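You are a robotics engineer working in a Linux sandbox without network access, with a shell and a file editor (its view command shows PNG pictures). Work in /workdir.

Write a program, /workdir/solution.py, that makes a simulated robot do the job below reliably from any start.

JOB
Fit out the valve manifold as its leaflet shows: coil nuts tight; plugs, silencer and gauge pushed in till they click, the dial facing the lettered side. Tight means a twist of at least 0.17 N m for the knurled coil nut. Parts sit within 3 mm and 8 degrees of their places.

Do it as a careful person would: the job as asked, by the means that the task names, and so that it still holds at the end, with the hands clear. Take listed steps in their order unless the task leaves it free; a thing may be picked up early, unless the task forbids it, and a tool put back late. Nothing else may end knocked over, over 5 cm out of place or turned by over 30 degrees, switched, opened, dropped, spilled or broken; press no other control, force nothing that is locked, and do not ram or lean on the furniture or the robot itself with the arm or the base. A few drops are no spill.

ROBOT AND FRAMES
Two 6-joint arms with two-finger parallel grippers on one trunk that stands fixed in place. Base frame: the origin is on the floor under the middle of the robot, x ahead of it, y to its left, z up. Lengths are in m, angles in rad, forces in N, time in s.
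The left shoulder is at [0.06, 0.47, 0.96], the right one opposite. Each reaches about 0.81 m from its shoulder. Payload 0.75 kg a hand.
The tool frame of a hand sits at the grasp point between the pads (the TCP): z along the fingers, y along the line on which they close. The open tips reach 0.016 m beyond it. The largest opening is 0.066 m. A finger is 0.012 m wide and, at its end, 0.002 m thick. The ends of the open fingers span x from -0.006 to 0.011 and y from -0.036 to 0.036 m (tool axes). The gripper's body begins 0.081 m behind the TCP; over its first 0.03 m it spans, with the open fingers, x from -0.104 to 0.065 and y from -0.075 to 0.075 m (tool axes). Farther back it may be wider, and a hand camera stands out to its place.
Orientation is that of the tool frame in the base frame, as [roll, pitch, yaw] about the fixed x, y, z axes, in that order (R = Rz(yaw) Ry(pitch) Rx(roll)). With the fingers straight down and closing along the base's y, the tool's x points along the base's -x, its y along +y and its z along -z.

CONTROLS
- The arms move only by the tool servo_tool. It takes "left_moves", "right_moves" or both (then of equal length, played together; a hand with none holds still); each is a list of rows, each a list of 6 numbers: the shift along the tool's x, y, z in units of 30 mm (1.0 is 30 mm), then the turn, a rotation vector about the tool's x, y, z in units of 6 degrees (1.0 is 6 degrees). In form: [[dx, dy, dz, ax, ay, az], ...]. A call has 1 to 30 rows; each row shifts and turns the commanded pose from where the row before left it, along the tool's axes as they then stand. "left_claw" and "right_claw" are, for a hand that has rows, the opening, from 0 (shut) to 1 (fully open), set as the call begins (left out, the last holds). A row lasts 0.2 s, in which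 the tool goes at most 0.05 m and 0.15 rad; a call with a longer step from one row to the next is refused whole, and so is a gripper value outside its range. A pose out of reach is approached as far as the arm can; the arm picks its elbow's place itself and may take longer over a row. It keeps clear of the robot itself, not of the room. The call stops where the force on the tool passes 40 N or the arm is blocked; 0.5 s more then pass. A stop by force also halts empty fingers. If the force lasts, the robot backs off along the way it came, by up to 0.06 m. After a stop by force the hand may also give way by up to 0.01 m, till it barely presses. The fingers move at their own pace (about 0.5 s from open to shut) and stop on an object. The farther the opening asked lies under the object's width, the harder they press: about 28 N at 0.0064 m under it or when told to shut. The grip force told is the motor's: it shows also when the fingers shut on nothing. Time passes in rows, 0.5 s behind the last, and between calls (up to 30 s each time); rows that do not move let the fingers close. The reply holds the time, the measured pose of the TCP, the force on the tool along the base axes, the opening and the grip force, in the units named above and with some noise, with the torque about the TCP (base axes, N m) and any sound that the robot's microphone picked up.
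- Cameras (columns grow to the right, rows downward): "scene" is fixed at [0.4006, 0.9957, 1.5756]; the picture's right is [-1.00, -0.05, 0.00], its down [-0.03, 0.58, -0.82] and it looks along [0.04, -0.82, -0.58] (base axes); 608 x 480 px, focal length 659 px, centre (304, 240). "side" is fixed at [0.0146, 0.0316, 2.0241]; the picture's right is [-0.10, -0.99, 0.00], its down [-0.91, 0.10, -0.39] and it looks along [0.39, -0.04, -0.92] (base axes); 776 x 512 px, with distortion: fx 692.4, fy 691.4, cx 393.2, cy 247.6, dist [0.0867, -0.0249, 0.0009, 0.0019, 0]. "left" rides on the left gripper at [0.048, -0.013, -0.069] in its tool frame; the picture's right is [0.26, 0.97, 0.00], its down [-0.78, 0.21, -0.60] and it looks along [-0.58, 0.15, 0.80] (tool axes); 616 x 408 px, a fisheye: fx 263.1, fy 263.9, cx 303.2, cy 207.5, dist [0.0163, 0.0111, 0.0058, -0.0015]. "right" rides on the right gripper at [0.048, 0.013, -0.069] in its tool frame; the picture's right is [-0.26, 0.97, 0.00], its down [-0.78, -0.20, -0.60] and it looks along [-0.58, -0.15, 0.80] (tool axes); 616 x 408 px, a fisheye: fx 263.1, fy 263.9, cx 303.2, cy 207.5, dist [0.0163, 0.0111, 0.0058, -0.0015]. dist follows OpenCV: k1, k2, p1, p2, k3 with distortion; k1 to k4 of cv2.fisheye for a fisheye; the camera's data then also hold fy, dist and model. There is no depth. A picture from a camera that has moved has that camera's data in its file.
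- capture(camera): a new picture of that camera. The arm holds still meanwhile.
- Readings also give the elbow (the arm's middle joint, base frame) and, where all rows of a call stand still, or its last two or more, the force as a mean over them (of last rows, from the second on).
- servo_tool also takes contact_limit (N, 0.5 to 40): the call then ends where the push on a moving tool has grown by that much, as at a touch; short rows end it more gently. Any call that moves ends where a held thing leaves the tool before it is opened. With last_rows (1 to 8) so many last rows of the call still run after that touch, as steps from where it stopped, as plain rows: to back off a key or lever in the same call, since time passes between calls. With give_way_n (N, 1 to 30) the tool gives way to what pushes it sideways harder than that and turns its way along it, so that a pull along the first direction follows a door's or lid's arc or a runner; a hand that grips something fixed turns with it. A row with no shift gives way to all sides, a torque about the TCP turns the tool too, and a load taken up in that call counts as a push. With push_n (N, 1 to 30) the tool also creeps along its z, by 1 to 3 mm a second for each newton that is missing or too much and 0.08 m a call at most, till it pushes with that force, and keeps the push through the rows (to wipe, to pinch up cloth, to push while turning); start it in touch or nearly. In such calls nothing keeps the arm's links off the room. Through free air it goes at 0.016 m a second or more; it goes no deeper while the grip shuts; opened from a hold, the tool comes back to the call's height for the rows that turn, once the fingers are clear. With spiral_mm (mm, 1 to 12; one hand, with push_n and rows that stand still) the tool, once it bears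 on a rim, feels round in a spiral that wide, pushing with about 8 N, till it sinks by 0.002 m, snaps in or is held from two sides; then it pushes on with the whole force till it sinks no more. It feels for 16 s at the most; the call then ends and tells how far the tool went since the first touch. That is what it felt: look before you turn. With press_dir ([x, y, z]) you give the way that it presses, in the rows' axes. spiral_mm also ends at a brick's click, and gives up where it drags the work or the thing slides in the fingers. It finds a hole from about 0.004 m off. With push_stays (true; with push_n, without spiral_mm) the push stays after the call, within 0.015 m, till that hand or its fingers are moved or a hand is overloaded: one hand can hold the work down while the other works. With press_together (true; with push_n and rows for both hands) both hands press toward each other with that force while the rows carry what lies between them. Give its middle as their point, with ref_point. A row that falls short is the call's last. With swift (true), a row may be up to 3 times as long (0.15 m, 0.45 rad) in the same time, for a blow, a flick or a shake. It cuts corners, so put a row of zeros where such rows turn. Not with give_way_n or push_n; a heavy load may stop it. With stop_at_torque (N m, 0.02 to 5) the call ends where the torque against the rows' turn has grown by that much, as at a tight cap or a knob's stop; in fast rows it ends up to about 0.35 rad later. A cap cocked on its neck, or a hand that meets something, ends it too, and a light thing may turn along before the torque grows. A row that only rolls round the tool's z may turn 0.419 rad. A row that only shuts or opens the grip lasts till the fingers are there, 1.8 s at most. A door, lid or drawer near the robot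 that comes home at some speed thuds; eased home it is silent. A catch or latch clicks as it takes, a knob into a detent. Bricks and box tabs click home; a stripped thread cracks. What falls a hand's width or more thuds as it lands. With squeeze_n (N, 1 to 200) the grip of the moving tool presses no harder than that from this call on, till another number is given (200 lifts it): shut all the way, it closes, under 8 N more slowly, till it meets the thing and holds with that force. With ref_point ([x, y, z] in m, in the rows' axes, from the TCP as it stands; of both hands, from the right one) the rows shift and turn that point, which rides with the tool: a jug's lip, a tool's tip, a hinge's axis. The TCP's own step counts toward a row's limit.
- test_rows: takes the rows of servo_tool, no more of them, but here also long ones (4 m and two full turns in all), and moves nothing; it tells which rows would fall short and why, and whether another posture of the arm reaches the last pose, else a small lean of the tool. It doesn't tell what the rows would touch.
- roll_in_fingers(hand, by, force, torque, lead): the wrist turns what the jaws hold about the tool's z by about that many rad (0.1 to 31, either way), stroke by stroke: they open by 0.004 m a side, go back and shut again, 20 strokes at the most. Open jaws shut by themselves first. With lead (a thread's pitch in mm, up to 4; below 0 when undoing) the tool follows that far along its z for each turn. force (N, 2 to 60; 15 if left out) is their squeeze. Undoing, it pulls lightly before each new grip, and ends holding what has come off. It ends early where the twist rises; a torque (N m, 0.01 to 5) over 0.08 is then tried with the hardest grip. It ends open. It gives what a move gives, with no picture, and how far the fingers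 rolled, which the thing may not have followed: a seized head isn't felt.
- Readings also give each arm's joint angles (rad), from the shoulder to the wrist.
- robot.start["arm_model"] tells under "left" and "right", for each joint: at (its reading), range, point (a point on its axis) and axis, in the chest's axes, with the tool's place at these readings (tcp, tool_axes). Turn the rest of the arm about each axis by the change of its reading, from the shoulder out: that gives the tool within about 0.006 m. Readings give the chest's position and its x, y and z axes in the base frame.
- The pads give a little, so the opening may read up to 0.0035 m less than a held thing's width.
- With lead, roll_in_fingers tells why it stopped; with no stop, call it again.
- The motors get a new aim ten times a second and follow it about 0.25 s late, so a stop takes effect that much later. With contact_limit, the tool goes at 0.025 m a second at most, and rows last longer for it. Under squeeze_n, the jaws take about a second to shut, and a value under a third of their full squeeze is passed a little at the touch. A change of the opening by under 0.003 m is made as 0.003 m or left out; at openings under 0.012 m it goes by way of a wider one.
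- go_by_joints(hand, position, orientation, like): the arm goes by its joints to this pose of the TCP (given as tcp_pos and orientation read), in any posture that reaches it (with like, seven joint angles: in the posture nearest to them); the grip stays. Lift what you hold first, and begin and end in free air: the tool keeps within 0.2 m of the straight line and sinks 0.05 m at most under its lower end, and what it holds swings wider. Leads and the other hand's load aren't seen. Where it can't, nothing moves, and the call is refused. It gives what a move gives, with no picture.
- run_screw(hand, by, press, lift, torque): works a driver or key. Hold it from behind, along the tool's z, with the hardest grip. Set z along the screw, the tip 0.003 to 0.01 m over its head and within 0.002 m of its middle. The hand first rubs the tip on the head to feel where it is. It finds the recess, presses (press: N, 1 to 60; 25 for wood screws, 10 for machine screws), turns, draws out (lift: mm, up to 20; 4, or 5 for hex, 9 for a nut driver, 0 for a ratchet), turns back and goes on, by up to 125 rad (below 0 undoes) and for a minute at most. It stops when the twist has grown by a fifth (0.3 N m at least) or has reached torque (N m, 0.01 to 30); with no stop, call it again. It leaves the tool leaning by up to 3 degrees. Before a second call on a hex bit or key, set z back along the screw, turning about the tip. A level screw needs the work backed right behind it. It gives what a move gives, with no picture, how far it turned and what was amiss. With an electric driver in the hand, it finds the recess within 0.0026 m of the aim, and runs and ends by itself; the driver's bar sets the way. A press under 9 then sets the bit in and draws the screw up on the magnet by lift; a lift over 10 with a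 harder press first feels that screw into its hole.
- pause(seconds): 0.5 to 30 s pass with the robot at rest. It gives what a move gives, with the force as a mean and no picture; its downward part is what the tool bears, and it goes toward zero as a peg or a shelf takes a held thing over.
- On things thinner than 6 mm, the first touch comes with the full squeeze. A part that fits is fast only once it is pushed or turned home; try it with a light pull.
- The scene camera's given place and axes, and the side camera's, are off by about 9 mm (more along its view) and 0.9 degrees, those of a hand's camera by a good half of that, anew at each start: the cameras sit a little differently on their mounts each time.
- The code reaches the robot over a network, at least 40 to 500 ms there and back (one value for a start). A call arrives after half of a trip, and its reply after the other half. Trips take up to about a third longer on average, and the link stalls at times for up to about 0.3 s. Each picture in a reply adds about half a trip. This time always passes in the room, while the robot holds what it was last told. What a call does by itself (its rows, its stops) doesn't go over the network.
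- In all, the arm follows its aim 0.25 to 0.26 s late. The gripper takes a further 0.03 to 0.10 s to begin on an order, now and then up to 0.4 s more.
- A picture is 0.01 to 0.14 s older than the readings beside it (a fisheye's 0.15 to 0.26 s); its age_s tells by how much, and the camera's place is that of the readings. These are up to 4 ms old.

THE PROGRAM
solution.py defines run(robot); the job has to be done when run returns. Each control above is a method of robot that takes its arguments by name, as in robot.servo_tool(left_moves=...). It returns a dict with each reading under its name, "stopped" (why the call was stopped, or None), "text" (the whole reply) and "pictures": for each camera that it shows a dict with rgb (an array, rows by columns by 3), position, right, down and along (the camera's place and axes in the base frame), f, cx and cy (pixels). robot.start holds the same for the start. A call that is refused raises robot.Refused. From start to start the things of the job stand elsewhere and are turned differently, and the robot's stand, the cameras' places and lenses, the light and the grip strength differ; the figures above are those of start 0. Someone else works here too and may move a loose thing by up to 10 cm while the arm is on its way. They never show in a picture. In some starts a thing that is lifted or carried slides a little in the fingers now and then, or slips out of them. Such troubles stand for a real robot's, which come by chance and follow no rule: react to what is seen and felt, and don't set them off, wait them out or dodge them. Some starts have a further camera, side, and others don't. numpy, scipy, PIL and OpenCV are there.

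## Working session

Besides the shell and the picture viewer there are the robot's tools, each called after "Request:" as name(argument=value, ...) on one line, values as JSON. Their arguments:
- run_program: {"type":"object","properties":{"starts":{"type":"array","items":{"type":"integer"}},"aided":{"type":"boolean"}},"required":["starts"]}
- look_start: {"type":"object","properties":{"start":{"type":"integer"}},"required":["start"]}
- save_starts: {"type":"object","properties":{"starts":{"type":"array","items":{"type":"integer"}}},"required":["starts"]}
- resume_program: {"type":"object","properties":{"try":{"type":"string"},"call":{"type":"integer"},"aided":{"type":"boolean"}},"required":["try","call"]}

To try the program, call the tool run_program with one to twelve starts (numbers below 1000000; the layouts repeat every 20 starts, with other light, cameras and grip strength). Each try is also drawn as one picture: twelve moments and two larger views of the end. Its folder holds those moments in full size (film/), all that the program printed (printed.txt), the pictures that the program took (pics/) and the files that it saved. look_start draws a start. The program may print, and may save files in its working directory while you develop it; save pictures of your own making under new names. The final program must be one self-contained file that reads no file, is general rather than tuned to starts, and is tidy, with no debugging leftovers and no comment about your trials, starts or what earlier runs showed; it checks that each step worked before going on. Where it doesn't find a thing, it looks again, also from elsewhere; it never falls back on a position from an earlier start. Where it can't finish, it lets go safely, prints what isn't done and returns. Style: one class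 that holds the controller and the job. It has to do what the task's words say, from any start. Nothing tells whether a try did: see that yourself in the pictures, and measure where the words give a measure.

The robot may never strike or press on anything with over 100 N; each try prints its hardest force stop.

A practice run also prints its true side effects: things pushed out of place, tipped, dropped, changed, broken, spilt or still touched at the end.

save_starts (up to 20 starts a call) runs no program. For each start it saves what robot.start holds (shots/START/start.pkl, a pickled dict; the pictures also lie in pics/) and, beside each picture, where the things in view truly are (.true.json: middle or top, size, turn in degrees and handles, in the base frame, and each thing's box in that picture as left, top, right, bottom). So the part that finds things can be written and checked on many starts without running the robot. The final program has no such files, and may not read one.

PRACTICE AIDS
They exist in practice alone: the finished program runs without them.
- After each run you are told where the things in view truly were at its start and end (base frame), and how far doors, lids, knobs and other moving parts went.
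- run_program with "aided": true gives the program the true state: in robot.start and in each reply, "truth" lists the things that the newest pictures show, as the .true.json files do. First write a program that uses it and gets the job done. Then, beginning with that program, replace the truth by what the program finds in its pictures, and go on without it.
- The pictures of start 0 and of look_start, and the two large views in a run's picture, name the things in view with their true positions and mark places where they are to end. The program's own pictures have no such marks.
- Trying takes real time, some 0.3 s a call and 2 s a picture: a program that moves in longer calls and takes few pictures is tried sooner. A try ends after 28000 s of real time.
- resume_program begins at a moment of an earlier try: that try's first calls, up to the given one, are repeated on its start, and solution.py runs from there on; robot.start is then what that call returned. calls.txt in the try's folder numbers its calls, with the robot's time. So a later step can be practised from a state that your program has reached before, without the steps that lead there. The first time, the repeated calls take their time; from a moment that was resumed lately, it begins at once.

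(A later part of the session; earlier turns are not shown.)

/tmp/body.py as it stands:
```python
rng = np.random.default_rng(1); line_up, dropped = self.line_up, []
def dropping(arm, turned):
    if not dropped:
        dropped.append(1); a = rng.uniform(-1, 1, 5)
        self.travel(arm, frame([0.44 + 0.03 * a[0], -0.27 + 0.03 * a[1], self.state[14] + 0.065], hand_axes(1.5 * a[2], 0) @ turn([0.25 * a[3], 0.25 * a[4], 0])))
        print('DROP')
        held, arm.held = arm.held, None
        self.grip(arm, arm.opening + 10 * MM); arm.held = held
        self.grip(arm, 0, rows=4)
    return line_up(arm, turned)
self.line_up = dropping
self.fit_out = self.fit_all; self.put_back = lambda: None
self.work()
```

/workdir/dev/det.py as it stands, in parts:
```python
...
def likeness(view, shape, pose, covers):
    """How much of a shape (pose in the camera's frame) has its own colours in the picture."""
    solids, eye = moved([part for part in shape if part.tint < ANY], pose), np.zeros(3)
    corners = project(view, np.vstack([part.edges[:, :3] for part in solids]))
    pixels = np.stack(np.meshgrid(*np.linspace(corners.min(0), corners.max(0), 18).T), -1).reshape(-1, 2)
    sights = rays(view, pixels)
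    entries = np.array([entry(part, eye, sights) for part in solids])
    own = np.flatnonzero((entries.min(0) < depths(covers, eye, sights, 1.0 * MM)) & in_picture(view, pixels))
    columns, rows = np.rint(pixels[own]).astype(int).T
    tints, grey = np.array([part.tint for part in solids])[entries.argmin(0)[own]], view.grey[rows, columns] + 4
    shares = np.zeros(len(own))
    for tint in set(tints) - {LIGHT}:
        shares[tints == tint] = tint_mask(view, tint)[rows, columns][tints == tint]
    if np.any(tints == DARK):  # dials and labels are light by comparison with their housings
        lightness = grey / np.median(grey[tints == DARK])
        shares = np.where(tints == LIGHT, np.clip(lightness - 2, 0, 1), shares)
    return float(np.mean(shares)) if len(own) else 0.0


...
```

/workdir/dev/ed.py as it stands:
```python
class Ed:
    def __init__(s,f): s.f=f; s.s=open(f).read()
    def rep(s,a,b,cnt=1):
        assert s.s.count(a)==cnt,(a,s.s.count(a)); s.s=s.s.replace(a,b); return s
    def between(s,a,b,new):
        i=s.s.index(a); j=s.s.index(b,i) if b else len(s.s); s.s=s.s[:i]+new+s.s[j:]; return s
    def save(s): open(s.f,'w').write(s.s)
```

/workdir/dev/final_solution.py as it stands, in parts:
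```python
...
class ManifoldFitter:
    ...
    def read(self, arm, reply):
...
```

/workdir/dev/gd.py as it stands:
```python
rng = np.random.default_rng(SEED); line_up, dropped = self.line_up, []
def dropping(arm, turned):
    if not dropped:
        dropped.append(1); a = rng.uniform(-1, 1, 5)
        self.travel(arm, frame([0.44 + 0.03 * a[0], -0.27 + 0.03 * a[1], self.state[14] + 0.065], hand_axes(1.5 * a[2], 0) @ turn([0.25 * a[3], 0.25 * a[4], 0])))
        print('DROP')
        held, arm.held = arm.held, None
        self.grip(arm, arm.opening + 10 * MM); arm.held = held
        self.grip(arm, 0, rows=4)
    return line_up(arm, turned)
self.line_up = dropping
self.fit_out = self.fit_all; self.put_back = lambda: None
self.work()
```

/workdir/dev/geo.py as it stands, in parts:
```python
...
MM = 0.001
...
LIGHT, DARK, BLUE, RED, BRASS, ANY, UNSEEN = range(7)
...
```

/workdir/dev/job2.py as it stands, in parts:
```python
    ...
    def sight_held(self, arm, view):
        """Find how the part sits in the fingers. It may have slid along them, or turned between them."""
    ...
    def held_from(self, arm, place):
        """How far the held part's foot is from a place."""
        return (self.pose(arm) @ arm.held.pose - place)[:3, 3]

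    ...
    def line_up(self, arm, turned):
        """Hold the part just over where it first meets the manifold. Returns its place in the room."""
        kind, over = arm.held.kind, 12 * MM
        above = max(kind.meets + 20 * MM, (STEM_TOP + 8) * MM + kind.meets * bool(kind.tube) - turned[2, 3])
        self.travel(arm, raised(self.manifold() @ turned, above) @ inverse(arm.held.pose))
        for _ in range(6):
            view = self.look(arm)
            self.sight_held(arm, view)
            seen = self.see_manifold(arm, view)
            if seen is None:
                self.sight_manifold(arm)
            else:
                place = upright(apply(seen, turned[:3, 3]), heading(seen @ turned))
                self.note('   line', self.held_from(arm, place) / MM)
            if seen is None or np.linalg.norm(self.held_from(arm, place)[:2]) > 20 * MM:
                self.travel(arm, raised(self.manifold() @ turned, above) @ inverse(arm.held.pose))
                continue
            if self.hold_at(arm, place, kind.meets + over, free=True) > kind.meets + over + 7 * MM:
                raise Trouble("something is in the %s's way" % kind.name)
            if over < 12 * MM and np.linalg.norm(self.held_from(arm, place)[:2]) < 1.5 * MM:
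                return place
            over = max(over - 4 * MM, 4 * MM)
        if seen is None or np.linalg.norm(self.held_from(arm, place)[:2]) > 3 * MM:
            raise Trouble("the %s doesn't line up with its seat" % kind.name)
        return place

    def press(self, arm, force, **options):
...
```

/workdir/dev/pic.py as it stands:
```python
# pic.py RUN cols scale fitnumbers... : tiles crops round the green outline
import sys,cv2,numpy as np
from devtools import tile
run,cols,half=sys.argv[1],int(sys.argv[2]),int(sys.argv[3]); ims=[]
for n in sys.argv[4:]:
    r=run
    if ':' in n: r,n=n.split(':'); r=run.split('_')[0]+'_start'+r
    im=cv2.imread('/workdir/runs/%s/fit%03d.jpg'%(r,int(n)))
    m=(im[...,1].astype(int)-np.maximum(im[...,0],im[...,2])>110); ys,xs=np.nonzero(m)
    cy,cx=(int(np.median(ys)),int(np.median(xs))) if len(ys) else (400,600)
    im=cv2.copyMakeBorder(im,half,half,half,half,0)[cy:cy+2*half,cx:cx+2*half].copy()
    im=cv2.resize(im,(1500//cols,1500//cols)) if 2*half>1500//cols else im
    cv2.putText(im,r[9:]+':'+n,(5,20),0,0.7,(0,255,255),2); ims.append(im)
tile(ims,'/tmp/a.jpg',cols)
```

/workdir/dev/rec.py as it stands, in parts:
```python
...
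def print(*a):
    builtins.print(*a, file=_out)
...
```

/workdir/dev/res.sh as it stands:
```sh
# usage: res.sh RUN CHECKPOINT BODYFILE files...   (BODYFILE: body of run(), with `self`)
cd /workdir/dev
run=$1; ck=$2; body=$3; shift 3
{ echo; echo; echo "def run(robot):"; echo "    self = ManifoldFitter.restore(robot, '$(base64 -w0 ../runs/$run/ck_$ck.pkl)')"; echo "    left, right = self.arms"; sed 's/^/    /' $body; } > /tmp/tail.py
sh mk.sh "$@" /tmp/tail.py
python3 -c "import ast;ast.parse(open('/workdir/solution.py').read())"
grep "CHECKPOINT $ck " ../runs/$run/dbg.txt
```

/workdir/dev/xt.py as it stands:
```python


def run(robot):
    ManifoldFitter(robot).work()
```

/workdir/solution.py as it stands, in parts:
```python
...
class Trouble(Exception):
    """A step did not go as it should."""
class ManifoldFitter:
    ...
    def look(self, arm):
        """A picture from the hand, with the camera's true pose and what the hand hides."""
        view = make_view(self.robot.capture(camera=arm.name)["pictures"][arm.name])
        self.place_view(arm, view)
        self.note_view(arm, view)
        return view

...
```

```bash
cd /workdir/dev; cat > k.sh <<'E'
grep "CHECKPOINT\|^fitting\|^Not\|^Given\|plan \|SEATED\|DROP\|reverse\|needle\|Trace\|Error\|felt\|heard" /workdir/runs/$1/dbg.txt | sed 's/stopped in row.*heard/heard/' | cut -c1-150
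E
sh k.sh 043_start76; sed 's/SEED/2/' gd.py > /tmp/body.py; sh res.sh 041_start76 silencerinportR /tmp/body.py job1.py job2.py
```

```text
plan True  7.22 [-0.    0.    0.04 -0.    2.97 -0.  ] [ 0.59 -0.22  0.77] 0 -> [0.4  0.01 0.8 ] 0
DROP
fitting the gauge in port P: the gauge slipped out of the fingers
SEATED gauge in port P [0. 0. 0. 0. 0. 0.]
   reverse None
SEATED gauge in port P [ 0.27 -0.12 17.98  0.57 -0.35 85.3 ]
   reverse None
SEATED gauge in port P [ -0.05  -0.04   6.91   0.36   0.02 -83.96]
   reverse None
SEATED gauge in port P [ -0.09  -0.09  -6.38   0.76  -0.08 -17.56]
   reverse None
plan False  71.75 [-0.01  0.    0.03 -0.    1.57 -0.  ] [ 0.43 -0.25  0.76] 89 -> [ 0.41 -0.29  0.76] 90
   needle 0.53
plan True  29.57 [-0.01 -0.    0.03  0.    2.27  0.  ] [ 0.41 -0.29  0.76] 90 -> [0.4  0.01 0.8 ] 0
fitting the gauge in port P: the gauge isn't where it was
plan True  29.43 [-0.01  0.    0.03 -0.    2.27 -0.  ] [ 0.41 -0.29  0.76] 90 -> [0.4  0.01 0.8 ] 0
   needle -0.1
   needle 0.37
   needle 0.34
SEATED gauge in port P [  -0.15    0.16    1.71   -0.08    0.43 -177.99]
   reverse True
plan True  7.94 [-0.   -0.    0.04  0.    2.97 -0.  ] [0.4  0.01 0.8 ] 0 -> [0.4  0.01 0.8 ] 0
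 #69[1204] r servo 10 push_n=14.00 p [395.7   7.1 838.1] F [-1  0 20] w 38.6 g 32 Tz -0.08  heard: snap
   felt [ 0.81 -0.49  0.85]
SEATED gauge in port P [ 0.26  0.03  0.2  -0.14  0.69  0.39]
   reverse False
CHECKPOINT gaugeinportP call 73 clock 8377
CHECKPOINT silencerinportR call 470 clock 4258
```

Request:
resume_program(try="041_start76", call=470)

```text
start 76: the program ran to its end; ended at 1536 s after 199 calls; force stops 0; side effects: none; picture: runs/044_start76/film.png
truly, at the start (base frame, m): solenoid coil middle [0.572, 0.267, 0.766], turned -20.0 degrees; solenoid coil middle [0.577, 0.193, 0.766], turned -98.0 degrees; solenoid coil middle [0.571, 0.121, 0.766], turned -170.0 degrees; knurled coil nut middle [0.49, 0.26, 0.755], turned -90.0 degrees; knurled coil nut middle [0.49, 0.194, 0.755], turned -90.0 degrees; knurled coil nut middle [0.49, 0.128, 0.755], turned -90.0 degrees; pressure gauge middle [0.59, -0.21, 0.787], turned -90.0 degrees; blanking plug middle [0.52, -0.21, 0.772], turned -90.0 degrees; blanking plug middle [0.52, -0.29, 0.772], turned -90.0 degrees; bronze silencer middle [0.59, -0.29, 0.78], turned -90.0 degrees; valve kit board middle [0.52, -0.03, 0.754], turned -90.0 degrees; valve manifold middle [0.55, -0.03, 0.79], turned -90.0 degrees
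truly, at the end (base frame, m): solenoid coil middle [0.457, -0.001, 0.806], turned -90.0 degrees; solenoid coil middle [0.458, -0.057, 0.806], turned -89.0 degrees; solenoid coil middle [0.458, -0.113, 0.806], turned -89.0 degrees; knurled coil nut middle [0.45, -0.001, 0.832], turned -140.0 degrees; knurled coil nut middle [0.45, -0.057, 0.832], turned 116.0 degrees; knurled coil nut middle [0.451, -0.113, 0.832], turned 28.0 degrees; pressure gauge middle [0.398, 0.008, 0.82], turned -89.0 degrees; blanking plug middle [0.398, -0.04, 0.805], turned -75.0 degrees; blanking plug middle [0.399, -0.082, 0.805], turned -58.0 degrees; bronze silencer middle [0.399, -0.124, 0.813], turned -72.0 degrees; sliding jaw middle [0.61, 0.478, 0.751], turned 92.0 degrees; fixed jaw middle [0.61, 0.542, 0.751], turned 92.0 degrees; clamping knob middle [0.697, 0.458, 0.758], turned -90.0 degrees; valve manifold middle [0.428, -0.057, 0.79], turned -89.0 degrees; aluminium billet middle [0.701, 0.54, 0.757], turned 2.0 degrees
```

```bash
cd /workdir/dev; sh k.sh 044_start76 | grep -v "reverse None"; grep -n -B3 -A14 "isn't where" ../runs/043_start76/dbg.txt | grep -v "absorb\|manifold sup" | cut -c1-150
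```

```text
plan True  7.22 [-0.    0.    0.04 -0.    2.97 -0.  ] [ 0.59 -0.22  0.77] 0 -> [0.4  0.01 0.8 ] 0
DROP
fitting the gauge in port P: the gauge slipped out of the fingers
SEATED gauge in port P [0. 0. 0. 0. 0. 0.]
SEATED gauge in port P [ 0.37  0.19 17.31 -0.14  0.37 85.67]
SEATED gauge in port P [ -0.04  -0.09   7.09   0.46   0.2  -84.36]
SEATED gauge in port P [ -0.08  -0.07  -6.26   0.65  -0.06 -16.95]
plan False  71.78 [-0.01  0.    0.03 -0.    1.57  0.  ] [ 0.43 -0.27  0.76] 89 -> [ 0.41 -0.29  0.76] 90
   needle 0.47
plan True  29.57 [-0.01 -0.    0.03  0.    2.27  0.  ] [ 0.41 -0.29  0.76] 90 -> [0.4  0.01 0.8 ] 0
fitting the gauge in port P: the gauge isn't where it was
plan True  29.45 [-0.01  0.    0.03 -0.    2.27 -0.  ] [ 0.41 -0.29  0.76] 90 -> [0.4  0.01 0.8 ] 0
   needle 0.35
   needle 0.21
   needle 0.33
   needle 0.21
   needle 0.18
   needle 0.32
   needle 0.16
   needle 0.12
fitting the gauge in port P: the gauge doesn't line up with its seat
   needle 0.87
SEATED gauge in port P [0. 0. 0. 0. 0. 0.]
SEATED gauge in port P [ 0.25  0.04 17.52  0.23  0.01 85.92]
SEATED gauge in port P [  0.06  -0.16   7.23   0.39   0.95 -89.47]
SEATED gauge in port P [  0.04  -0.12  -5.85   0.62   0.33 -21.86]
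plan True  16.38 [ 0.   -0.    0.04 -2.13  2.13  0.19] [ 0.43 -0.3   0.76] 38 -> [0.4  0.01 0.8 ] 0
SEATED gauge in port P [-0.23 -0.05 -3.4   0.17 -1.98  5.12]
SEATED gauge in port P [ 0.28 -0.05 17.8   0.24  0.33 85.99]
SEATED gauge in port P [  0.2   -0.11   8.31  -0.39   1.15 -99.46]
   reverse False
SEATED gauge in port P [ -0.02  -0.15  -2.85   0.33  -0.4  177.31]
plan False  71.69 [ 0.   -0.01  0.03 -1.52  1.52  0.97] [ 0.4  -0.04  0.8 ] 60 -> [ 0.4  -0.33  0.75] 65
plan True  22.71 [ 0.   -0.    0.04 -1.93  1.93  0.52] [ 0.4  -0.33  0.75] 65 -> [0.4  0.01 0.8 ] 0
fitting the gauge in port P: the gauge isn't where it was
plan True  39.24 [ 0.   -0.01  0.03 -1.76  1.76  0.73] [ 0.46 -0.29  0.75] 64 -> [0.4  0.01 0.8 ] 0
SEATED gauge in port P [  -0.57   -0.3     3.37   -0.68    1.82 -178.51]
SEATED gauge in port P [  0.34   0.15   1.62   2.99   0.45 179.84]
   reverse False
plan True  15.13 [-0.    0.    0.04  0.    3.14  0.  ] [0.4  0.01 0.8 ] 2 -> [0.4  0.01 0.8 ] 0
fitting the gauge in port P: the fingers didn't get round the gauge
plan True  13.13 [-0.    0.    0.04  0.    3.14  0.  ] [0.4  0.01 0.8 ] 1 -> [0.4  0.01 0.8 ] 0
   felt [ 5.12 -0.56 -0.44]
   felt [ 5.75  1.29 -1.28]
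   needle -4.19
   needle -0.24
   needle -0.4
   needle 0.28
 #194[1526] r servo 10 push_n=14.00 p [397.    7.  837.4] F [-2  0 16] w 38.6 g 32 Tz -0.07  heard: snap
   felt [ 0.69  0.64 -0.26]
SEATED gauge in port P [ 0.17  0.04  0.34 -0.18  0.39  0.18]
   reverse False
CHECKPOINT gaugeinportP call 198 clock 9069
68-plan True  29.57 [-0.01 -0.    0.03  0.    2.27  0.  ] [ 0.41 -0.29  0.76] 90 -> [0.4  0.01 0.8 ] 0
69- #34[1127] r servo 15 claw=0.81 p [ 420.8 -317.4  807.4] F [ 3 -1  4] w 54.8 g 0 Tz 0.18 
70-fit138 gauge sup 0.27 0.09 181 [ 404.98 -294.17  755.56] [ 45.14  80.29 -46.08]
71:fitting the gauge in port P: the gauge isn't where it was
72- #36[1129] r servo 2 claw=1.00 p [ 420.2 -317.   806.7] F [1 0 3] w 65.6 g 0 Tz 0.04 
73- #37[1130] r servo 5  p [ 420.8 -319.2  848. ] F [-2  0 -6] w 65.6 g 0 Tz -0.16 
74- #38[1135] r servo 19 claw=1.00 p [ 325.7 -336.   939.1] F [8 4 2] w 65.6 g 0 Tz -0.05 
75-spot gauge [ 396.66 -327.79  766.47] 0.02 0.18 0.27 78
76-spot gauge [390.48 -76.58 766.47] 0.0 0.0 0 0
77-spot gauge [ 389.35 -116.1   766.47] 0.0 0.0 0 0
78-spot gauge [362.83 -48.78 766.02] 0.08 0.11 0.23 129
79- #40[1142] r servo 8 claw=1.00 p [ 410.3 -322.7  855.1] F [2 1 5] w 65.6 g 0 Tz -0.05 
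80-spot gauge [ 404.26 -318.46  766.64] 0.07 0.05 0.13 70
81-spot gauge [ 357.89 -396.06  766.47] 0.0 0.0 0.22 51
82-fit139 gauge sup 0.92 0.86 176 [ 406.14 -293.34  757.27] [ 45.91  80.77 -46.3 ]
83-spot gauge [ 406.14 -293.34  757.27] 89.55 0.92 0.86 176
84-plan True  29.43 [-0.01  0.    0.03 -0.    2.27 -0.  ] [ 0.41 -0.29  0.76] 90 -> [0.4  0.01 0.8 ] 0
85- #42[1157] r servo 25 claw=0.81 p [ 423.4 -320.3  800.1] F [3 0 3] w 53.7 g 0 Tz 0.16 
```

```bash
cd /workdir/dev; python3 pic.py 043_start76 2 330 138 139 140 141; grep -n -B48 -A3 "doesn't line up" ../runs/044_start76/dbg.txt | grep -v "absorb\|manifold sup\|held change\|needle" | cut -c1-150
```

```text
120-fit146 held gauge sup 0.84 0.88 168 [394.89   7.25 849.01] [-0.27  0.76  0.25]
125-   line [-1.64  0.84 49.11]
126- #61[1196] r servo 8  p [390.2   4.9 852.7] F [0 0 2] w 38.6 g 32 Tz -0.06 
127-   at [ 1.21 -1.95 20.1 ]
128-fit148 held gauge sup 0.86 0.98 167 [397.88   4.38 820.05] [-0.82 -0.5   0.76]
133-   line [ 1.43 -2.07 20.42]
134- #63[1198] r servo 2  p [389.1   8.  852. ] F [ -4 -14   0] w 38.6 g 31 Tz 0.21 
135-   at [-0.04  1.61 19.64]
136-fit150 held gauge sup 0.79 0.93 167 [396.46   7.95 819.33] [ 0.17 -0.06  0.03]
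141-   line [ 0.21  0.87 18.88]
142- #65[1200] r servo 2  p [388.7   9.7 850.5] F [1 4 3] w 38.6 g 32 Tz -0.20 
143-   at [ 0.01  2.84 17.53]
144-fit152 held gauge sup 0.85 0.78 169 [395.45   9.87 817.65] [0.4  1.36 0.78]
149-   line [-0.79  3.5  17.82]
150- #67[1202] r servo 3  p [390.6   6.7 847.4] F [2 4 2] w 38.6 g 32 Tz 0.11 
151-   at [ 1.86  0.1  14.91]
152-fit154 held gauge sup 0.89 0.88 168 [398.57   6.28 814.81] [-0.47 -0.79  0.48]
157-   line [ 2.14  0.34 15.48]
158- #69[1204] r servo 2  p [386.9   6.5 847.5] F [ 5 15 -6] w 38.6 g 32 Tz -0.12 
159-   at [-1.99  0.44 15.37]
160-fit156 held gauge sup 0.81 0.95 167 [394.61   6.31 814.85] [-0.27 -0.58  0.47]
165-   line [-2.41  0.06 14.98]
166- #71[1206] r servo 2  p [386.1   5.9 846.7] F [-2 -3  1] w 38.6 g 32 Tz -0.08 
167-   at [-3.31 -0.53 14.26]
168:fitting the gauge in port P: the gauge doesn't line up with its seat
169- #72[1208] r servo 5  p [388.8   7.1 894.5] F [-1 -2 -7] w 38.6 g 32 Tz 0.22 
170- #73[1219] r servo 30  p [ 420.5 -257.7  885.1] F [13  7 -3] w 38.6 g 32 Tz -0.02 
171- #74[1221] r servo 11  p [ 429.5 -319.9  811.9] F [-12  -2   4] w 38.6 g 32 Tz 0.01 
```

View /tmp/a.jpg

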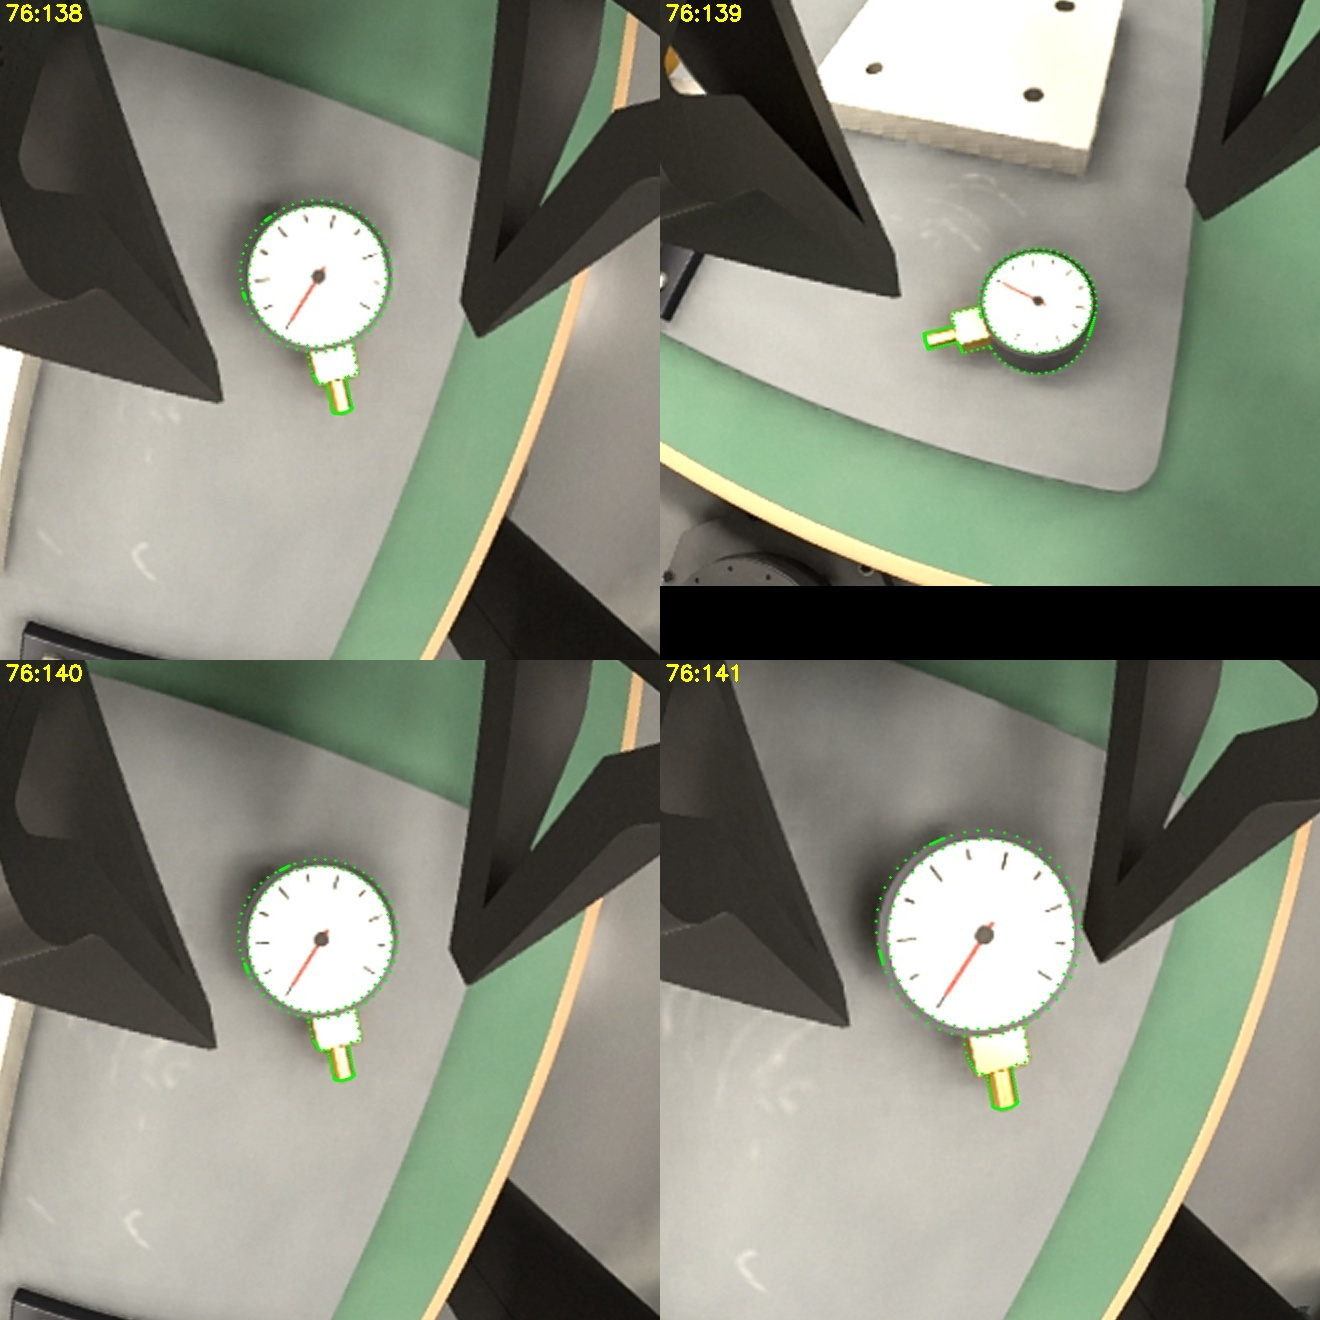

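```bash
cd /workdir/dev; python3 - <<'E'
import glob,re
for d in sorted(glob.glob('/workdir/runs/03[6-8]*')+glob.glob('/workdir/runs/041*')):
    try: T=open(d+'/dbg.txt').read()
    except: continue
    if 'CHECKPOINT silencerinportR' not in T: continue
    L=T.split('CHECKPOINT silencerinportR')[1].split('\n'); out=[]
    for i,l in enumerate(L):
        m=re.search(r'push_n=(\d+)',l)
        if m: out.append(('S' if 'spiral' in l else 'p')+m.group(1)+('!' if 'snap' in l else ''))
        if l.startswith('   felt'): out.append('('+' '.join('%.0f'%float(x) for x in re.search(r'\[(.*)\]',l).group(1).split())+')')
        if l.startswith('fit') and 'held gauge' in l and out and out[-1]!='|': out.append('|')
    print(d[14:],' '.join(out)[:170])
E
```

```text
036_start42 S18!
038_start55 S18!
038_start56 S18!
038_start57 S18!
038_start58 
038_start59 S18!
038_start60 S18!
038_start61 S18!
038_start63 S18!
038_start64 S18!
038_start65 S18!
038_start66 S18!
041_start67 S18 | S18 | S5 p14! (3 4 -2) | S18 | S18 | S18 | S18 | p14! (3 -2 0)
041_start68 S18!
041_start69 S18 | S18 | p14 (5 -1 1) p17 (21 -0 -3) | S5 p14 (0 4 1) p17 (0 6 1) | S18 p14 (1 5 2) p17 (1 5 2) | S18!
041_start70 p14 (1 1 1) p17! (1 1 0)
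041_start71 p14! (1 0 0)
041_start72 p14! (1 1 -0)
041_start73 p14! (2 1 0)
041_start74 S18!
041_start75 S18!
041_start76 S18 | S18 | S18 p14 (14 -0 -0) p17 (25 1 -5) | p14 (6 2 -12) | S5 p14! (3 -2 -1)
041_start77 S18!
041_start78 p14! (1 1 -0)
```

```bash
cd /workdir/dev; python3 - <<'E'
from ed import Ed
Ed('det.py').rep('''    if np.any(tints == DARK):  # dials and labels are light by comparison with their housings
        lightness = grey / np.median(grey[tints == DARK])
        shares = np.where(tints == LIGHT, np.clip(lightness - 2, 0, 1), shares)
''','''    if np.any(tints == DARK):  # dials and labels are light by comparison with their housings, unless both glare
        lightness = grey / np.median(grey[tints == DARK])
        shares = np.where(tints == LIGHT, np.clip(lightness - 2, 0.5 * (grey > 250), 1), shares)
''').save()
e=Ed('job2.py')
e.rep('''        for _ in range(6):
            view = self.look(arm)
            self.sight_held(arm, view)''','''        for within in np.array([1.5, 1.5, 1.5, 1.5, 2, 2.5, 3, 3]) * MM:
            view = self.look(arm)
            self.sight_held(arm, view)''')
e.rep('''np.linalg.norm(self.held_from(arm, place)[:2]) < 1.5 * MM:
                return place
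            over = max(over - 4 * MM, 4 * MM)
        if seen is None or np.linalg.norm(self.held_from(arm, place)[:2]) > 3 * MM:
            raise Trouble("the %s doesn't line up with its seat" % kind.name)
        return place
''','''np.linalg.norm(self.held_from(arm, place)[:2]) < within:
                return place
            over = max(over - 4 * MM, 4 * MM)
        raise Trouble("the %s doesn't line up with its seat" % kind.name)
''')
e.save()
E
sed -n '/def line_up/,/def press/p' job2.py; grep -n "view.grey\b" geo.py | head; sed -n '/^def make_view/,/^def project/p' geo.py; sh mk.sh job1.py job2.py xt.py; python3 -c "
import ast;ast.parse(open('../solution.py').read())"
```

```text
    def line_up(self, arm, turned):
        """Hold the part just over where it first meets the manifold. Returns its place in the room."""
        kind, over = arm.held.kind, 12 * MM
        above = max(kind.meets + 20 * MM, (STEM_TOP + 8) * MM + kind.meets * bool(kind.tube) - turned[2, 3])
        self.travel(arm, raised(self.manifold() @ turned, above) @ inverse(arm.held.pose))
        for within in np.array([1.5, 1.5, 1.5, 1.5, 2, 2.5, 3, 3]) * MM:
            view = self.look(arm)
            self.sight_held(arm, view)
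            seen = self.see_manifold(arm, view)
            if seen is None:
                self.sight_manifold(arm)
            else:
                place = upright(apply(seen, turned[:3, 3]), heading(seen @ turned))
                self.note('   line', self.held_from(arm, place) / MM)
            if seen is None or np.linalg.norm(self.held_from(arm, place)[:2]) > 20 * MM:
                self.travel(arm, raised(self.manifold() @ turned, above) @ inverse(arm.held.pose))
                continue
            if self.hold_at(arm, place, kind.meets + over, free=True) > kind.meets + over + 7 * MM:
                raise Trouble("something is in the %s's way" % kind.name)
            if over < 12 * MM and np.linalg.norm(self.held_from(arm, place)[:2]) < within:
                return place
            over = max(over - 4 * MM, 4 * MM)
        raise Trouble("the %s doesn't line up with its seat" % kind.name)

    def press(self, arm, force, **options):
def make_view(picture):
    """A picture with its lens, its reported place and its colour channels."""
    rgb = np.asarray(picture["rgb"], np.float32)
    red, green, blue = cv2.split(cv2.GaussianBlur(rgb, (0, 0), 0.7))
    grey = (red + green + blue) / 3
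    channels = np.stack([grey, -grey, blue - red, red - green, (red + green) / 2 - blue, grey])
    axes = np.array([picture["right"], picture["down"], picture["along"]], float).T
    view = Record(
        rgb=rgb, grey=grey, channels=channels, size=np.array(grey.shape[::-1]),
        focal=np.array([picture["f"], picture.get("fy", picture["f"])]),
        centre=np.array([picture["cx"], picture["cy"]]), model=picture.get("model"),
        dist=np.asarray(picture.get("dist", np.zeros(5)), float),
        pose=frame(picture["position"], Rotation.from_matrix(axes).as_matrix()))
    view.masks = {}
    view.contrast = 0.05 * cv2.GaussianBlur(grey, (0, 0), 2.5) + 2.0
    return view


def project(view, points):
```

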